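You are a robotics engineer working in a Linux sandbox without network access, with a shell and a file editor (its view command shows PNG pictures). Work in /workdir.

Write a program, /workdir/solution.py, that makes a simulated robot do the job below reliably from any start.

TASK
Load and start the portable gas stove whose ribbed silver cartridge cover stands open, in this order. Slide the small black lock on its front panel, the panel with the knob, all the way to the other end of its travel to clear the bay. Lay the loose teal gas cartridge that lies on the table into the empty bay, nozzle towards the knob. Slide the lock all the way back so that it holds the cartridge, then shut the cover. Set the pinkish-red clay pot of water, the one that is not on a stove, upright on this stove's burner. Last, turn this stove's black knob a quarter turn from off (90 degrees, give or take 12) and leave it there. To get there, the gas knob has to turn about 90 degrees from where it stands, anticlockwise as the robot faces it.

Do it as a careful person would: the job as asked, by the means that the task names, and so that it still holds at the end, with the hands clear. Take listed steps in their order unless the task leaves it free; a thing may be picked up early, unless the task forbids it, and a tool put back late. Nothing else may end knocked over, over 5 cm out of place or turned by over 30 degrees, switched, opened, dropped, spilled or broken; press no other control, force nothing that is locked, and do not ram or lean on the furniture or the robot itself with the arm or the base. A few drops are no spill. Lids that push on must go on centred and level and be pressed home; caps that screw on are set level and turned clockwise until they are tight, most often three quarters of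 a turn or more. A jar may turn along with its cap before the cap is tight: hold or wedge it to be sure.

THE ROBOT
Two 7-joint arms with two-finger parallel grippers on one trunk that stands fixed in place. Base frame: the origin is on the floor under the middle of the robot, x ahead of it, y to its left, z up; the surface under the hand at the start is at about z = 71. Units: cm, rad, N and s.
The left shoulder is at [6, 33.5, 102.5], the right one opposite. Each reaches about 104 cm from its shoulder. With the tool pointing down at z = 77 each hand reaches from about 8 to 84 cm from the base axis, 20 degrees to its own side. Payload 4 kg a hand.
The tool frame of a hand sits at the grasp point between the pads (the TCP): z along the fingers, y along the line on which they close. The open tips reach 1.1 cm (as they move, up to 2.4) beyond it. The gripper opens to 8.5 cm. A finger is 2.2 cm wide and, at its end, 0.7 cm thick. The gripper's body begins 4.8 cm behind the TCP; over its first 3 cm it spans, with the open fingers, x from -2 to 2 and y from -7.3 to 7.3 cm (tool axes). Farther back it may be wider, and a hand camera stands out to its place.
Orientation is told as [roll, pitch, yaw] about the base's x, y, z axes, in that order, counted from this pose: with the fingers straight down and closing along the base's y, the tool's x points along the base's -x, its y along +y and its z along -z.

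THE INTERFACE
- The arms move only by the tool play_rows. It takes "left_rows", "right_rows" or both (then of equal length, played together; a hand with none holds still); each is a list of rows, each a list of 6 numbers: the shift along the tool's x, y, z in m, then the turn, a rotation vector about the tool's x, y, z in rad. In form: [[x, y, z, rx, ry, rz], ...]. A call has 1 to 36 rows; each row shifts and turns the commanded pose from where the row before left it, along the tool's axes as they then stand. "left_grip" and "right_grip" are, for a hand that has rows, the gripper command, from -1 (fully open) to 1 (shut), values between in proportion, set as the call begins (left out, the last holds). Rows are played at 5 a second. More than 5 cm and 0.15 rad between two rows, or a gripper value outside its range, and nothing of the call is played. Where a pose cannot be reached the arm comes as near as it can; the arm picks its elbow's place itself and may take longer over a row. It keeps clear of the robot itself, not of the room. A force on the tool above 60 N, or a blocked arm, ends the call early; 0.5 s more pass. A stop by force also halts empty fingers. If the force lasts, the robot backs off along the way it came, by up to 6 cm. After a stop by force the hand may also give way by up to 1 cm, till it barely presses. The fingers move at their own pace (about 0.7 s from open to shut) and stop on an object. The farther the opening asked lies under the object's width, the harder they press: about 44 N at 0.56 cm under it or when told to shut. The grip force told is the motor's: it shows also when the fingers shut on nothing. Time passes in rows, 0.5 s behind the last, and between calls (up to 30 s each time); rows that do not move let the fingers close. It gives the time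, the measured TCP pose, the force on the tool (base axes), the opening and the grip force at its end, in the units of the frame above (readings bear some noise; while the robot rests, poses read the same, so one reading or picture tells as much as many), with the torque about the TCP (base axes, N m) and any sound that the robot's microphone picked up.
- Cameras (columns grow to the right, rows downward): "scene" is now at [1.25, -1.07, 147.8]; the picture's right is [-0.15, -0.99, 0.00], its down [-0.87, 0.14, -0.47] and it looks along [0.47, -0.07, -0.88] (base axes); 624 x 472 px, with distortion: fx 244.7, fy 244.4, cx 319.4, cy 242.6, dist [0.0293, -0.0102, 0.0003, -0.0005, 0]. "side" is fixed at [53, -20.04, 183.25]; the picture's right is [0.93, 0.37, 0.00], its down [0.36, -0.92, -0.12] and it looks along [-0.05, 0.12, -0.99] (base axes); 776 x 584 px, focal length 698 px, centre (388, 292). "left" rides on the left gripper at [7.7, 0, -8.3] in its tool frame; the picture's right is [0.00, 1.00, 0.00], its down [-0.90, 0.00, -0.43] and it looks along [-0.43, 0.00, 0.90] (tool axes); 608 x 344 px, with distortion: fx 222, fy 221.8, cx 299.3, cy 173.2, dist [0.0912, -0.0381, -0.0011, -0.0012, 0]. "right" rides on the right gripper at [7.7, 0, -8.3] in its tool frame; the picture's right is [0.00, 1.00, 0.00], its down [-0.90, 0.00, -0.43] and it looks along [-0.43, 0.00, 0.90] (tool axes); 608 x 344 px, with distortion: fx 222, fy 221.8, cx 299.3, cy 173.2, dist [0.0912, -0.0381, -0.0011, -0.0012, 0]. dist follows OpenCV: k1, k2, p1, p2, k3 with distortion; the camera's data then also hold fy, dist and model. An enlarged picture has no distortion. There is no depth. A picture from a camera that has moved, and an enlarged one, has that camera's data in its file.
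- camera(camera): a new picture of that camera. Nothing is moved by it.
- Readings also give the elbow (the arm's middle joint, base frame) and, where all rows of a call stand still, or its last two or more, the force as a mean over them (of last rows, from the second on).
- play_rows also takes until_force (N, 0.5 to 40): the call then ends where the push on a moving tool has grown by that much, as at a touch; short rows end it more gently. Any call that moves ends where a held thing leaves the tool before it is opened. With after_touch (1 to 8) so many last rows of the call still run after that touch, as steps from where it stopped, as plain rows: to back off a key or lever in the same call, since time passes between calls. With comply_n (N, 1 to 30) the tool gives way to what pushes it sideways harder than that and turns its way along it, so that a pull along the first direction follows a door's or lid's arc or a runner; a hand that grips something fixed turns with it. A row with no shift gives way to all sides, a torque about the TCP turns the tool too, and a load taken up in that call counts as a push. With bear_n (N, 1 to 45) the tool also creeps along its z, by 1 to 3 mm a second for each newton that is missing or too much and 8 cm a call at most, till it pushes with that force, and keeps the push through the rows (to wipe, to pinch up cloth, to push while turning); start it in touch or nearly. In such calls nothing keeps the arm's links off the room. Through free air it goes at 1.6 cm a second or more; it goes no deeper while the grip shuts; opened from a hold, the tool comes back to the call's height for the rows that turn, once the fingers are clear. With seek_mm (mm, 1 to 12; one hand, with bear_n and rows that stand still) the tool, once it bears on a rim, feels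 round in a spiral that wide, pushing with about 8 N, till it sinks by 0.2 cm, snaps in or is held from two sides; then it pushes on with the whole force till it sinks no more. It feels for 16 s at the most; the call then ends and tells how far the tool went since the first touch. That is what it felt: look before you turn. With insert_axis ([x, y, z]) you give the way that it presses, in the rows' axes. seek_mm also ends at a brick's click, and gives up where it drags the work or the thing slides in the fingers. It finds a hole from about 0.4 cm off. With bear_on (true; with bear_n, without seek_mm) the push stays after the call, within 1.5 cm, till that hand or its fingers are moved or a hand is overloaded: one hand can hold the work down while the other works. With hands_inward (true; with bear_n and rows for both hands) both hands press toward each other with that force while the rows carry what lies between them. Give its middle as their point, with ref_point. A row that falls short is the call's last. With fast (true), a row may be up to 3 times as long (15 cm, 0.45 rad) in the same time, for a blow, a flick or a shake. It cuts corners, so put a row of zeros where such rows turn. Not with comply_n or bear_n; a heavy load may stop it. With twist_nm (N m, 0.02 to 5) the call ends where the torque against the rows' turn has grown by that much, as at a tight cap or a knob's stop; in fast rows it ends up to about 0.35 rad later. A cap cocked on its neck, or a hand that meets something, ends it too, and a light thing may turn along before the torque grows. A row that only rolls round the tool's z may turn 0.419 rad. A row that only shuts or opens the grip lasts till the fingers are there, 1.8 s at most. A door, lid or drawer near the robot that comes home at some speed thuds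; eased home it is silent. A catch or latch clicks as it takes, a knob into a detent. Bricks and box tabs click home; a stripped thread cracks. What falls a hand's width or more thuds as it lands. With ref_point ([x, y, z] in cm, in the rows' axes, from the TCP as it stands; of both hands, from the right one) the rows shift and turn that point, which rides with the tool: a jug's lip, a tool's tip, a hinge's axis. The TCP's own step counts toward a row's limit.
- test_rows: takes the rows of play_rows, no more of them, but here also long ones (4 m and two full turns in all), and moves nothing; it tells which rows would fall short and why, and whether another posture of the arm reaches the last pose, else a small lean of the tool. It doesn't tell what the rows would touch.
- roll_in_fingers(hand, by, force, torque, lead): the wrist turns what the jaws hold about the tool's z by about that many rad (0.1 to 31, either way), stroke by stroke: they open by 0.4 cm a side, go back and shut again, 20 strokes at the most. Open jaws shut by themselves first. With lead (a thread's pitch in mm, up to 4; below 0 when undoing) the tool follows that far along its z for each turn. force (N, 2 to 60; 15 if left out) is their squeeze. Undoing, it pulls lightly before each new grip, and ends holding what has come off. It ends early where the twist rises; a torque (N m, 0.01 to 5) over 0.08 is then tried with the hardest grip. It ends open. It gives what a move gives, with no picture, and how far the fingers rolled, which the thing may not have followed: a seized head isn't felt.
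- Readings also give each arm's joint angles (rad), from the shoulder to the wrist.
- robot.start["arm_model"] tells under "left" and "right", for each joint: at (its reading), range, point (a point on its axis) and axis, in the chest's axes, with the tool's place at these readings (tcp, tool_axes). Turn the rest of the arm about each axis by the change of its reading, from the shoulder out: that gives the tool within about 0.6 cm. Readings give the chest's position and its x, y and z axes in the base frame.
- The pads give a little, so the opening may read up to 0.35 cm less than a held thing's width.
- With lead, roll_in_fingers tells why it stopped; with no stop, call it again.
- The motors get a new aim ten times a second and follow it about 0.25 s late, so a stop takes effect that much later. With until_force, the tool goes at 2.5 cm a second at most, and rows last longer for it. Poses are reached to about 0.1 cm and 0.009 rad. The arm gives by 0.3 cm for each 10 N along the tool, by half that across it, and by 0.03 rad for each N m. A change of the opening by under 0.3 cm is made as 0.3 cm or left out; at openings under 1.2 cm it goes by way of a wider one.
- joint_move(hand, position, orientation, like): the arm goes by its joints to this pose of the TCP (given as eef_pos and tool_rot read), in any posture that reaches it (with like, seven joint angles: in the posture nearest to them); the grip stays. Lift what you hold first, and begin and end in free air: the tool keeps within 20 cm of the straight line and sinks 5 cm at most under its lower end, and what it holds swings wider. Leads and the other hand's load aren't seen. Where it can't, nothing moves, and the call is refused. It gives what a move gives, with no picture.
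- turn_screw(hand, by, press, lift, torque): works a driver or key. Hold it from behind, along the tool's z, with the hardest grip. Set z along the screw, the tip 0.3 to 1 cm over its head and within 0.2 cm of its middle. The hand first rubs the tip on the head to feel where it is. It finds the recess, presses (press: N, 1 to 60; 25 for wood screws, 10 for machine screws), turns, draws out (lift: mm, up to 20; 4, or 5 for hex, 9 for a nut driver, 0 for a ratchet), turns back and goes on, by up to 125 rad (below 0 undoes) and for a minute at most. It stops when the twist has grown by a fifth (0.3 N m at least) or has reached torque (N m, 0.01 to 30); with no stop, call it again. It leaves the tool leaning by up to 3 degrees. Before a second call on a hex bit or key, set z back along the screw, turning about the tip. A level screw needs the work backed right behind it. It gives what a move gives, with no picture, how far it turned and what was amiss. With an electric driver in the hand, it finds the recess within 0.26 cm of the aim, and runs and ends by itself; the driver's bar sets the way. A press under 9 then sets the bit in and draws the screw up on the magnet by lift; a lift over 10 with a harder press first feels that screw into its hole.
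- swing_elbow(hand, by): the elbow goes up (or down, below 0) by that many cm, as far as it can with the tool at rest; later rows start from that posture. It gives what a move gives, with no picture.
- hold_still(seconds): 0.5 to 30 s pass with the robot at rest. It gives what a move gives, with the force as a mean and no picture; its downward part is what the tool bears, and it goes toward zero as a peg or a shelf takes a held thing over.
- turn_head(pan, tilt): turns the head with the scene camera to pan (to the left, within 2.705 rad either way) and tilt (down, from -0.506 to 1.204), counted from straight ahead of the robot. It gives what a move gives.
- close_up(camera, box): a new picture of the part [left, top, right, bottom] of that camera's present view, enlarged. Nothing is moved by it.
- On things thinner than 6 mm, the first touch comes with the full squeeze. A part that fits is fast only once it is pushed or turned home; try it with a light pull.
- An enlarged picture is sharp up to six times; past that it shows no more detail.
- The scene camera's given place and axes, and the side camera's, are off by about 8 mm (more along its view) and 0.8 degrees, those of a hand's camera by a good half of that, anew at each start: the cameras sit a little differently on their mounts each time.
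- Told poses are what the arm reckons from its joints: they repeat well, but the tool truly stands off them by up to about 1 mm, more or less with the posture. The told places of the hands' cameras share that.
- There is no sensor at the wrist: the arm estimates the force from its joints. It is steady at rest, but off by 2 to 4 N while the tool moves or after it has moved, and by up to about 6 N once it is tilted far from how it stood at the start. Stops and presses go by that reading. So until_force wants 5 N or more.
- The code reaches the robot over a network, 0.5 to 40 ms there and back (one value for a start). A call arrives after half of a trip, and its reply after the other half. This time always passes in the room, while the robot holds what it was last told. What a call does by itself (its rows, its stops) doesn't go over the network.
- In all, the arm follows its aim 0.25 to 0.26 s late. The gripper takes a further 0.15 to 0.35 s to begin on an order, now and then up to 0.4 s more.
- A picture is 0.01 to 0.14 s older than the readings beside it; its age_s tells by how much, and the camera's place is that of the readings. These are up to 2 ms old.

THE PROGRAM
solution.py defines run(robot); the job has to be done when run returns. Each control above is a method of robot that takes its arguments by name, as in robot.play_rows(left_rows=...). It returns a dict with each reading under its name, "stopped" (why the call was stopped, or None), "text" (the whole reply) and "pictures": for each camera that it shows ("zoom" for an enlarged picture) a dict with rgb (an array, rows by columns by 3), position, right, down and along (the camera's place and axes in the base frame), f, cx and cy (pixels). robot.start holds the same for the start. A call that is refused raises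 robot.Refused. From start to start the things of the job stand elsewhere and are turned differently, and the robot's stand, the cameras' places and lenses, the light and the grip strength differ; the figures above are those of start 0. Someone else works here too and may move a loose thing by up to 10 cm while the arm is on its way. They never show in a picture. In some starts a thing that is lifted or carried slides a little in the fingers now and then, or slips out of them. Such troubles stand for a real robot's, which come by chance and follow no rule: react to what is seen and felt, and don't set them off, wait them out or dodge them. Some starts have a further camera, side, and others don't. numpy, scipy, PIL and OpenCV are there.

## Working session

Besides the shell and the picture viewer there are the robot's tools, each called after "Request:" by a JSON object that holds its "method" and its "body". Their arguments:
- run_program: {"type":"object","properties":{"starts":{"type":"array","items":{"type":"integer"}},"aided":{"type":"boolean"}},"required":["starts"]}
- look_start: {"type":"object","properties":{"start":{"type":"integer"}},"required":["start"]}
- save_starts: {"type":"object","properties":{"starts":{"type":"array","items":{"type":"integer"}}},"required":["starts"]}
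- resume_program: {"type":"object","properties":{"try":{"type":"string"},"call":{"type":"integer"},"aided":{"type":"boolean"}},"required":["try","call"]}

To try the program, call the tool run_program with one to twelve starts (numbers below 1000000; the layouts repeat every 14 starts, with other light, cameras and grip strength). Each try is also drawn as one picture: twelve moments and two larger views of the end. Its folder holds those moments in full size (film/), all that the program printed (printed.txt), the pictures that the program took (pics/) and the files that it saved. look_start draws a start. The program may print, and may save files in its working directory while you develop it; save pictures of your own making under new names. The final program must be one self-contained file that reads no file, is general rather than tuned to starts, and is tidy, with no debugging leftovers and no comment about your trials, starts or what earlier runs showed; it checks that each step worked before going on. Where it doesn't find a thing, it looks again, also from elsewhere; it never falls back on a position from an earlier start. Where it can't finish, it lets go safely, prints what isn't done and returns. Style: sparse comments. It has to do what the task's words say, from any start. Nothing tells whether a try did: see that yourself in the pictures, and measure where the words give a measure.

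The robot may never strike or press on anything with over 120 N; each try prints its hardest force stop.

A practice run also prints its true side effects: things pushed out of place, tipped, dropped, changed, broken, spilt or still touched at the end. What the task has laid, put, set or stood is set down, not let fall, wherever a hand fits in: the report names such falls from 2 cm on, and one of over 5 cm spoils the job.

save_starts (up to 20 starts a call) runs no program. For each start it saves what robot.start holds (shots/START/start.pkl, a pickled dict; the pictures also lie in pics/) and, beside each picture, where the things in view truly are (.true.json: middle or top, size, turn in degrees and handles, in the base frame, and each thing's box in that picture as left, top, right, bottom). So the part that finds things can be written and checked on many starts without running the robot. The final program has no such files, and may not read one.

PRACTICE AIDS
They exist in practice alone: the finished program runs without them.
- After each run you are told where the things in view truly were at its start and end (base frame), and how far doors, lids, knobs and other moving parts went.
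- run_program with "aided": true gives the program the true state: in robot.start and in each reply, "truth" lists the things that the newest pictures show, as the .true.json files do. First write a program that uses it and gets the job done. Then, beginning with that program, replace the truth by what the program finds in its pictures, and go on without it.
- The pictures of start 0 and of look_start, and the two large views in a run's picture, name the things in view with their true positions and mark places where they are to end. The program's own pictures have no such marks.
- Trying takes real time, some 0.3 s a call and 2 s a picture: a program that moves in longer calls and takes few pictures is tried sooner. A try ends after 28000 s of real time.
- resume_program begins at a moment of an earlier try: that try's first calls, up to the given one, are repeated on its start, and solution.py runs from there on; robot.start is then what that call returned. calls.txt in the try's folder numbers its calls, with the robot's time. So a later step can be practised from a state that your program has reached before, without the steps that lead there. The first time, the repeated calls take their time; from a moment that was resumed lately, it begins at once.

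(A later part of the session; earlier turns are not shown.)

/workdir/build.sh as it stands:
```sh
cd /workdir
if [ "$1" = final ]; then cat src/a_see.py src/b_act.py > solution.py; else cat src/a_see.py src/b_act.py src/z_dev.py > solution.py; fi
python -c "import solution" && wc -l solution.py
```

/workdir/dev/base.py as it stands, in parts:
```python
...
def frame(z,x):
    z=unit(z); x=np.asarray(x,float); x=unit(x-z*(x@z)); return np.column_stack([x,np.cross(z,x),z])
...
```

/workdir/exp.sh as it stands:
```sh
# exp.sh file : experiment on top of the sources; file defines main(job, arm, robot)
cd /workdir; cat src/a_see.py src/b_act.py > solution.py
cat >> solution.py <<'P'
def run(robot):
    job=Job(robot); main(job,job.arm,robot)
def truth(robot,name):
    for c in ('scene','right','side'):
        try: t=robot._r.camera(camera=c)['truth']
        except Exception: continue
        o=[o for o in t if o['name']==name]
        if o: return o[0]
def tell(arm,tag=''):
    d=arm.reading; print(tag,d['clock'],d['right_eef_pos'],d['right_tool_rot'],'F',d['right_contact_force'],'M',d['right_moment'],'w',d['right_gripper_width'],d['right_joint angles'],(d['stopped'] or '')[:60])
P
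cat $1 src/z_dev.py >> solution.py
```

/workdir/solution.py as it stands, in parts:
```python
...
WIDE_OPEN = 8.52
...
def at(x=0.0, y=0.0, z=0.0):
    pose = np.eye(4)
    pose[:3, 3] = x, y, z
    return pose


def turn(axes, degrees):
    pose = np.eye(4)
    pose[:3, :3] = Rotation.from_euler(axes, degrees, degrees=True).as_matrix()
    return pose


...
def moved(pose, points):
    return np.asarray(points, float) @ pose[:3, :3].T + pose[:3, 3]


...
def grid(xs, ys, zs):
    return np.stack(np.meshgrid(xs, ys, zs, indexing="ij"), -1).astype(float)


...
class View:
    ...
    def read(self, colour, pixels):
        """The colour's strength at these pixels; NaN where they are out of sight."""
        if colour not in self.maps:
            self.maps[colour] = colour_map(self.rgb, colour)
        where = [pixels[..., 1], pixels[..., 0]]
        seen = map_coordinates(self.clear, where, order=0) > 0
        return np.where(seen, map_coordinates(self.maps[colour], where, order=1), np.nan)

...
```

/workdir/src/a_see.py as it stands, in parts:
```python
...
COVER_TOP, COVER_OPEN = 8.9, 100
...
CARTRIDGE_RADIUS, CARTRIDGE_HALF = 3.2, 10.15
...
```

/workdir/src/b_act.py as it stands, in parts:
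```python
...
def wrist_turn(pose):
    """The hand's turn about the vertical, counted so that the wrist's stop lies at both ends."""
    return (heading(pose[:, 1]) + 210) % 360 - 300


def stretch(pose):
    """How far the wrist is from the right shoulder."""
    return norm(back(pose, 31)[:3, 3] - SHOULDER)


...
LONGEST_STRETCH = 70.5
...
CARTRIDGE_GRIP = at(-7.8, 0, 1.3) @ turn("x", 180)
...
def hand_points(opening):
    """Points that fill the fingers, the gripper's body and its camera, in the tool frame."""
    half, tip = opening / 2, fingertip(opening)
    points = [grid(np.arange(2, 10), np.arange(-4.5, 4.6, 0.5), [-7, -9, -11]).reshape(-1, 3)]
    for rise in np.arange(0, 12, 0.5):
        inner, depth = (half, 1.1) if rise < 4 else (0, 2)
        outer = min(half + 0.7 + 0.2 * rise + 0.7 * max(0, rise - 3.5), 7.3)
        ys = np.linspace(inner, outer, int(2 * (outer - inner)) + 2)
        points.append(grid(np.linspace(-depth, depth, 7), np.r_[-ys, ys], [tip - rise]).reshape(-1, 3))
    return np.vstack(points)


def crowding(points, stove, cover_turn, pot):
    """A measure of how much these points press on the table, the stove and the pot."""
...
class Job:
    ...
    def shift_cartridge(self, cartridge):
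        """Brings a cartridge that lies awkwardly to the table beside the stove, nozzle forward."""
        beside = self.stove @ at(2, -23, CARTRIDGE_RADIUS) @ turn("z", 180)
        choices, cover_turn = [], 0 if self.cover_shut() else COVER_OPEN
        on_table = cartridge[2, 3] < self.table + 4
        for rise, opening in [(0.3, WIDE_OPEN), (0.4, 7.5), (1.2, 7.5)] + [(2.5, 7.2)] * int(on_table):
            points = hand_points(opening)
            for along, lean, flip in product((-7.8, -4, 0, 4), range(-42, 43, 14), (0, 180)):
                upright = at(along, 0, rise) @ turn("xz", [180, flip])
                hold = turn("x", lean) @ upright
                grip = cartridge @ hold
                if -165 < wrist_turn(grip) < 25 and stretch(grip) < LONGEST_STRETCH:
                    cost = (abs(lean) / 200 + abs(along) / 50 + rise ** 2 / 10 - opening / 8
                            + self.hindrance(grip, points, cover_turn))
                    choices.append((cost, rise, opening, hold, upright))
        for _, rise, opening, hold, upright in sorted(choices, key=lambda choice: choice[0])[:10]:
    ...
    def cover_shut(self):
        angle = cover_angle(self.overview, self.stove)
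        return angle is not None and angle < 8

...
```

View /workdir/runs/041_start7/film.png

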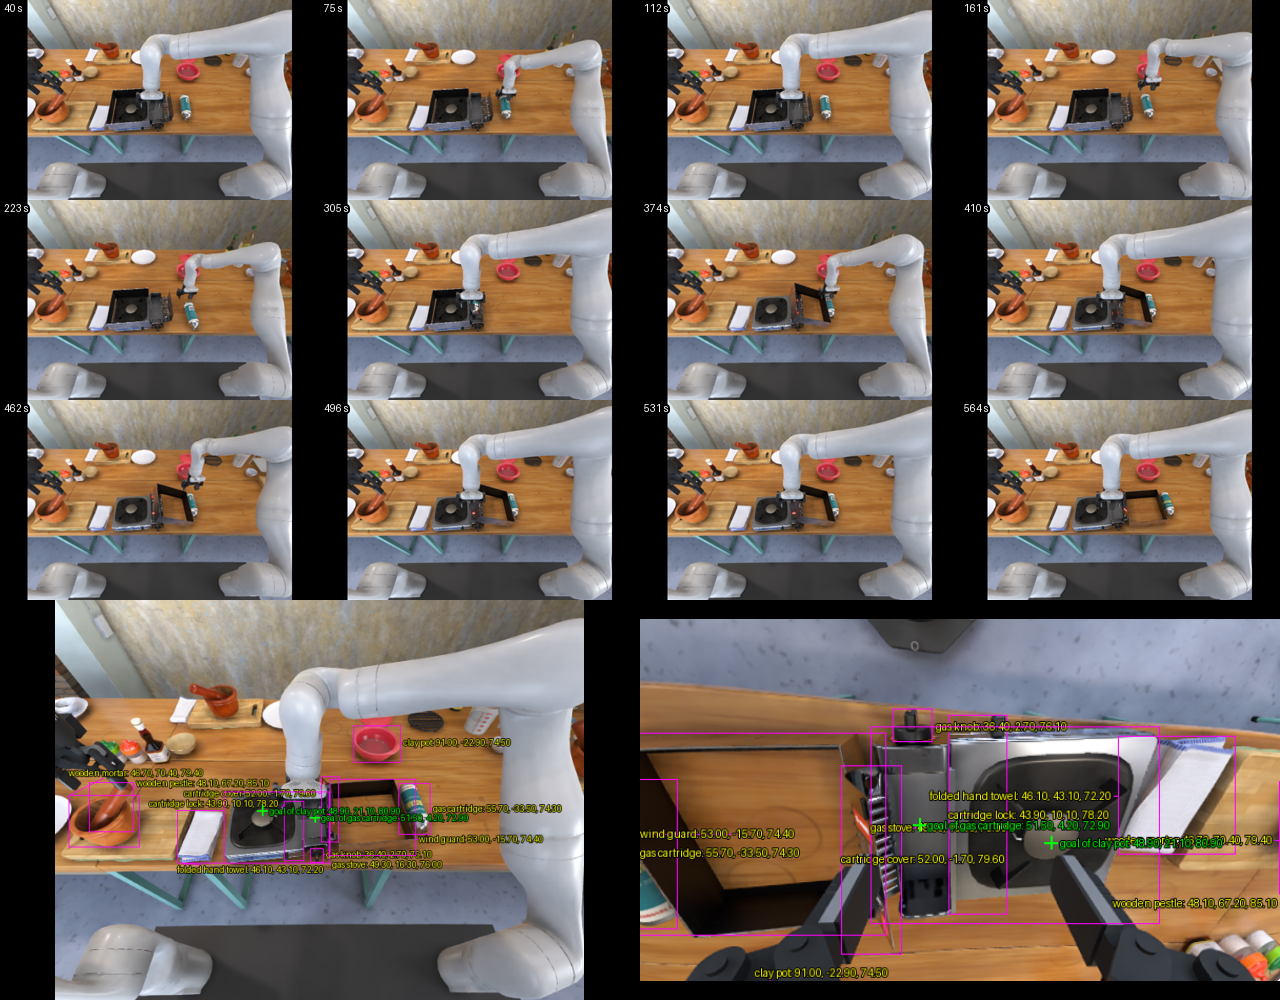

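```bash
cd /workdir && X='see_cartridge\|see_pot' ./lg 041 '#18[3-9] ' 62
```

```text
307.9 #183   camera right
312.4 #185   rows 8 {g -1.0} [58.11, -1.47, 101.79] F [-2.5, 0.5, -0.7] w 8.48 
312.4 #186   camera right
312.4 #186 == view_cartridge [52.14 5.88 83.13 | 0.0 0.4 -175.4]
312.4 #186 == find_cartridge [52.14 5.88 83.13 | 0.0 0.4 -175.4]
312.4 #186 == lies_well False
312.4 #186 cover_angle None
312.4 #186 == cover_shut False
314.9 #189   rows 8 {g -1.0} [52.08, 5.82, 94.1] F [0.2, 0.1, 0.2] w 8.48 
315.8 #190   rows 2  [52.09, 5.92, 93.4] F [-0.3, -0.2, 0.4] w 8.48 
315.8 #191   camera right
315.8 #191 fit_pose ([52.20 5.87 83.11 | 0.0 0.4 -175.3] 0.96)
315.8 #191 == cartridge_still_there [52.20 5.87 83.11 | 0.0 0.4 -175.3]
320.9 #192   rows 11 {uf: 10} [52.2, 5.87, 83.4] F [-1.5, 0.5, 0.1] w 8.48 
326.4 #193   rows 1 {g 1.0} [52.22, 5.91, 83.43] F [-1.1, -0.2, 0.7] w 6.73 
326.4 #193 == grasp_cartridge True
328.0 #194   rows 5  [52.13, 5.81, 86.13] F [-0.6, -0.9, -7.7] w 6.73 
328.0 #194 == shift_cartridge None
329.9 #195   rows 7  [52.11, 5.75, 94.07] F [-0.5, 0.9, -8.5] w 6.73 
333.8 #196   rows 17  [53.92, -18.61, 93.76] F [0.8, -0.4, -6.3] w 6.73 
336.8 #197   rows 12  [54.11, -18.37, 77.69] F [1.2, -3.2, -0.6] w 7.52 
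338.2 #198   rows 8 {uf: 10} [54.08, -18.37, 77.33] F [-2.4, -0.2, 9.1] w 6.17 STOP 4 touch
339.4 #199   rows 8 {uf: 10} [54.1, -18.22, 77.82] F [-3.3, -1.0, 8.9] w 5.78 STOP 3 touch
341.1 #200   rows 1 {g -1.0} [54.09, -18.22, 77.82] F [-0.4, 0.9, -0.8] w 8.51 
343.4 #201   rows 9  [54.06, -18.59, 86.3] F [0.3, 0.6, -0.8] w 8.51 
343.4 #201 == let_go None
343.4 #201 == put_back None
344.7 #202   rows 4  [53.99, -18.63, 94.06] F [0.1, 0.0, -0.7] w 8.51 
347.7 #204   rows 12 {g -1.0} [39.97, 6.38, 96.02] F [-0.3, -0.7, -0.4] w 8.51 
347.7 #205   camera right cartridge=([54.0, -18.6, 74.2], -86.0, 90) guard=([50.7, -4.2, 80.6], -86.0, 32)
347.7 #205 fit_pose ([50.50 4.81 71.03 | 0.0 0.0 0.6] 0.79)
349.6 #207   rows 6 {g -1.0} [29.4, 6.49, 94.05] F [1.3, -1.1, -0.6] w 8.51 
351.1 #208   rows 5  [29.34, 6.47, 85.01] F [1.9, -0.8, -1.7] w 8.51 
351.1 #209   camera right
351.1 #209 fit_pose ([50.17 4.21 71.04 | 0.0 0.0 4.9] 1.00)
352.8 #210   rows 5  [29.29, 6.5, 94.1] F [0.9, -2.2, -0.1] w 8.51 
354.6 #212   rows 6 {g -1.0} [40.01, 6.33, 95.99] F [0.4, 0.0, -0.2] w 8.51 
354.6 #213   camera right
354.6 #213 fit_pose ([50.62 4.76 71.03 | 0.0 0.0 0.6] 0.80)
354.6 #213 == inspect None
354.6 #213 fit_pose ([51.23 4.30 76.19 | 0.0 0.0 -175.1] 0.00)
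354.6 #213 == cartridge_seated False
354.6 #214   camera scene
358.8 #216   rows 11 {g -1.0} [54.81, -14.54, 94.32] F [-1.0, 0.1, -0.9] w 8.51 
358.8 #217   camera right
358.8 #217 == view_cartridge [54.09 -19.63 74.23 | 0.0 0.0 -174.1]
358.8 #217 == find_cartridge [54.09 -19.63 74.23 | 0.0 0.0 -174.1]
358.8 #218 == lies_well True
358.8 #218 cover_angle None
358.8 #218 == cover_shut False
358.8 #218 lock_place 9.55
358.8 #218 == slide_lock None
360.7 #220   rows 4 {g -1.0} [61.81, -18.85, 94.04] F [-1.0, -1.2, -0.3] w 8.51 
362.2 #221   rows 5  [61.88, -18.85, 85.49] F [0.5, 0.5, -0.3] w 8.51 
362.2 #222   camera right
362.2 #222 fit_pose ([54.05 -19.17 74.22 | 0.0 0.0 -174.5] 0.50)
362.2 #222 == cartridge_still_there [54.05 -19.17 74.22 | 0.0 0.0 -174.5]
367.3 #223   rows 11 {uf: 10} [61.81, -18.41, 75.62] F [-0.4, 0.2, -0.6] w 8.51 
372.8 #224   rows 1 {g 1.0} [61.89, -18.38, 75.98] F [-0.6, 0.0, 6.9] w 7.13 
372.8 #224 == grasp_cartridge False
372.8 #224 == take_cartridge False
374.0 #225   rows 3 {uf: 10} [61.96, -18.45, 76.3] F [-2.2, 0.2, 6.9] w 6.86 STOP 3 touch
```

```bash
cd /workdir && python - <<'E'
import re
p='src/b_act.py'; s=open(p).read()
s=s.replace('''    """Points that fill the fingers, the gripper's body and its camera, in the tool frame."""''','''    """Points that fill the jaws, the gripper's body and its camera, in the tool frame."""''')
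s=s.replace('''        inner, depth = (half, 1.1) if rise < 4 else (0, 2)
        outer = min(half + 0.7 + 0.2 * rise + 0.7 * max(0, rise - 3.5), 7.3)
        ys = np.linspace(inner, outer, int(2 * (outer - inner)) + 2)
        points.append(grid(np.linspace(-depth, depth, 7), np.r_[-ys, ys], [tip - rise]).reshape(-1, 3))
''','''        depth = 1.1 if rise < 4 else 2
        outer = min(half + 0.7 + 0.2 * rise + 0.7 * max(0, rise - 3.5), 7.3)
        ys = np.linspace(-outer, outer, int(4 * outer) + 3)
        points.append(grid(np.linspace(-depth, depth, 7), ys, [tip - rise]).reshape(-1, 3))
''')
s=s.replace("range(-42, 43, 14), (0, 180)","range(-42, 43, 7), (0, 180)")
open(p,'w').write(s)
E
sh build.sh final; cat > /tmp/t.py <<'E'
from solution import *
import time
stove=at(50,4.2,71)@turn('z',4.5)
def rank(c,cover):
    cartridge=stove@c; out=[]
    on_table=cartridge[2,3]<75
    for rise, opening in [(0.3, WIDE_OPEN), (0.4, 7.5), (1.2, 7.5)] + [(2.5, 7.2)] * int(on_table):
        points = hand_points(opening)
        for along, lean, flip in product((-7.8, -4, 0, 4), range(-42, 43, 7), (0, 180)):
            upright = at(along, 0, rise) @ turn("xz", [180, flip])
            hold = turn("x", lean) @ upright
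            grip = cartridge @ hold
            if -165 < wrist_turn(grip) < 25 and stretch(grip) < LONGEST_STRETCH:
                cr=crowding(moved(grip,points),stove,cover,None)
                out.append((round(abs(lean) / 200 + abs(along) / 50 + rise ** 2 / 10 - opening / 8+cr,2),round(cr,2),rise,opening,along,lean,flip))
    return sorted(out)[:4]
for name,c,cov in [('on cover',at(2.2,1.3,12.1)@turn('z',180),100),('on cover',at(2.2,1.3,12.1)@turn('z',180),0),('beside',at(1,-14,3.2)@turn('z',180),100),('normal',at(1,-21,3.2)@turn('z',180),100),('beside shut',at(1,-8,3.2)@turn('z',180),0),('bay askew',at(3,0,8)@turn('y',12)@turn('z',180),100),('in guard',at(0,8.4,10)@turn('z',180),100)]:
    t=time.time(); r=rank(c,cov); print(name,round(time.time()-t,2)); [print('   ',*x) for x in r]
print(crowding(moved(stove@at(1,-21,3.2)@turn('z',180)@CARTRIDGE_GRIP,hand_points(WIDE_OPEN)),stove,100,None))
E
PYTHONPATH=. python /tmp/t.py
```

```text
1218 solution.pyTraceback (most recent call last):
  File "/tmp/t.py", line 1, in <module>
    from solution import *
  File "/workdir/solution.py", line 13, in <module>
    import cv2
ModuleNotFoundError: No module named 'cv2'
```

```bash
cd /workdir && echo $PYTHONPATH; PYTHONPATH=$PYTHONPATH:. python /tmp/t.py
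```

```text
on cover 0.38
    -0.58 0.0 1.2 7.5 0 -42 0
    -0.5 0.0 1.2 7.5 -4 -42 0
    -0.5 0.0 1.2 7.5 4 -42 0
    -0.5 0.12 1.2 7.5 0 -35 0
on cover 0.38
    -0.21 0.41 1.2 7.5 0 -35 0
    -0.13 0.41 1.2 7.5 -4 -35 0
    -0.13 0.41 1.2 7.5 4 -35 0
    -0.05 0.41 1.2 7.5 -7.8 -35 0
beside 0.66
    -0.23 0.39 1.2 7.5 0 -35 0
    -0.15 0.39 1.2 7.5 -4 -35 0
    -0.15 0.39 1.2 7.5 4 -35 0
    -0.14 0.0 2.5 7.2 0 -28 0
normal 0.67
    -1.06 0.0 0.3 8.52 0 0 0
    -1.02 0.0 0.3 8.52 0 -7 0
    -1.02 0.0 0.3 8.52 0 7 0
    -0.99 0.0 0.3 8.52 0 -14 0
beside shut 0.73
    -0.1 0.0 2.5 7.2 0 -35 0
    -0.07 0.0 2.5 7.2 0 -42 0
    -0.02 0.0 2.5 7.2 -4 -35 0
    -0.02 0.0 2.5 7.2 4 -35 0
bay askew 0.36
    0.14 0.75 1.2 7.5 4 -21 0
    0.3 0.98 1.2 7.5 0 -21 0
    0.75 1.48 0.4 7.5 4 -21 0
    0.92 1.56 1.2 7.5 4 -14 0
in guard 0.38
    2.8 3.7 0.3 8.52 -7.8 0 0
    2.82 3.46 1.2 7.5 -7.8 0 0
    2.93 3.79 0.3 8.52 -7.8 -7 0
    2.96 3.57 1.2 7.5 -7.8 -7 0
0.0
```

```bash
cd /workdir && python - <<'E'
p='src/b_act.py'; s=open(p).read()
s=s.replace('''        choices, cover_turn = [], 0 if self.cover_shut() else COVER_OPEN
        on_table = cartridge[2, 3] < self.table + 4
''','''        height = cartridge[2, 3] - self.table - CARTRIDGE_RADIUS
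        choices, cover_turn = [], 0 if self.cover_shut() or height > COVER_TOP - 0.5 else COVER_OPEN
''')
s=s.replace("[(2.5, 7.2)] * int(on_table)","[(2.5, 7.2)] * int(height < 1)")
open(p,'w').write(s)
E
(echo "SCEN=[(2,0.5,13.5,0,0,15,1),(4,0,11,0,12,20,0),(-2,-0.5,11,0,-12,20,0)]"; cat dev/scen.py) > /tmp/e.py; sh exp.sh /tmp/e.py; echo ok
```

```text
ok
```

Request:
{"method": "resume_program", "body": {"try": "020_start7", "call": 34, "aided": true}}

```text
start 7: the program ran to its end; ended at 312 s after 184 calls; force stops 0; side effects: none; picture: runs/042_start7/film.png
truly, at the start (base frame, cm): cartridge lock middle [43.9, 6.1, 78.2], slid to 4.2 (shut 0.0, open 4.2); gas cartridge middle [52.8, -17.0, 74.2], turned -90.0 degrees; first stove cartridge bay top [51.1, 4.2, 72.9], turned -86.0 degrees; cartridge cover middle [51.8, -4.2, 77.3], turned to 100.0 degrees (shut 0.0, open 100.0); clay pot middle [91.0, -22.9, 74.5], turned -132.0 degrees; first stove burner top [48.7, 21.2, 80.9], turned -86.0 degrees; gas knob middle [36.0, 2.9, 76.1], turned to 0.0 degrees (shut 0.0, open 100.0); wind guard middle [48.7, 21.2, 80.9], turned -86.0 degrees; gas stove middle [49.0, 16.4, 76.0], turned -86.0 degrees; folded hand towel middle [46.1, 43.1, 72.2], its own corners [[36.7, 48.3, 71.3], [36.6, 47.5, 71.9], [35.7, 46.6, 72.4], [37.3, 48.3, 73.0]], 27% lying open
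truly, at the end (base frame, cm): cartridge lock middle [43.6, 10.2, 78.2], slid to 0.0 (shut 0.0, open 4.2); gas cartridge middle [51.2, 4.1, 76.2], turned -84.0 degrees; cartridge cover middle [51.8, -4.2, 77.3], turned to 100.0 degrees (shut 0.0, open 100.0); clay pot middle [91.0, -22.9, 74.5], turned -132.0 degrees; first stove burner top [48.7, 21.2, 80.9], turned -85.0 degrees; gas knob middle [36.0, 2.9, 76.1], turned to 0.0 degrees (shut 0.0, open 100.0); wind guard middle [48.7, 21.2, 80.9], turned -85.0 degrees; gas stove middle [49.0, 16.4, 76.0], turned -85.0 degrees; wooden pestle middle [48.1, 67.2, 85.1], turned -100.0 degrees; folded hand towel middle [46.1, 43.1, 72.2], its own corners [[36.7, 48.3, 71.3], [36.6, 47.5, 71.9], [35.7, 46.6, 72.4], [37.3, 48.3, 73.0]], 27% lying open; wooden mortar middle [46.7, 70.4, 79.4], turned -50.0 degrees
truly, parts that move: cartridge lock slides from 0 (shut) to 42 (open) mm: 42 at the start, -0 to 42 on the way, 0 at the end; cartridge cover turns from 0 (shut) to 100 (open) degrees: 100 at the start, -0 to 100 on the way, 100 at the end; gas knob turns from 0 (shut) to 100 (open) degrees: 0 at the start, 0 to 0 on the way, 0 at the end
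  -> ([1.0, -21.3, 3.2], -90.0, 90) cover 100.0 # 23
   taken at attempt 1
drop at (2, 0.5, 13.5, 0, 0, 15, 1)
  -> ([2.2, 0.0, 12.2], -84.0, 90) cover -0.0 # 67
  -> ([2.1, -24.3, 3.3], -86.0, 90) cover -0.0 # 91
  -> ([2.1, -24.3, 3.3], -86.0, 90) cover 100.0 # 108
   taken at attempt 3
drop at (4, 0, 11, 0, 12, 20, 0)
  -> ([3.7, 0.1, 8.2], -61.0, 118) cover 100.0 # 128
  -> ([1.9, -23.0, 3.2], -85.0, 90) cover 100.0 # 152
   taken at attempt 2
drop at (-2, -0.5, 11, 0, -12, 20, 0)
seated
```

```bash
cd /workdir && sh build.sh
```

```text
1273 solution.py
```

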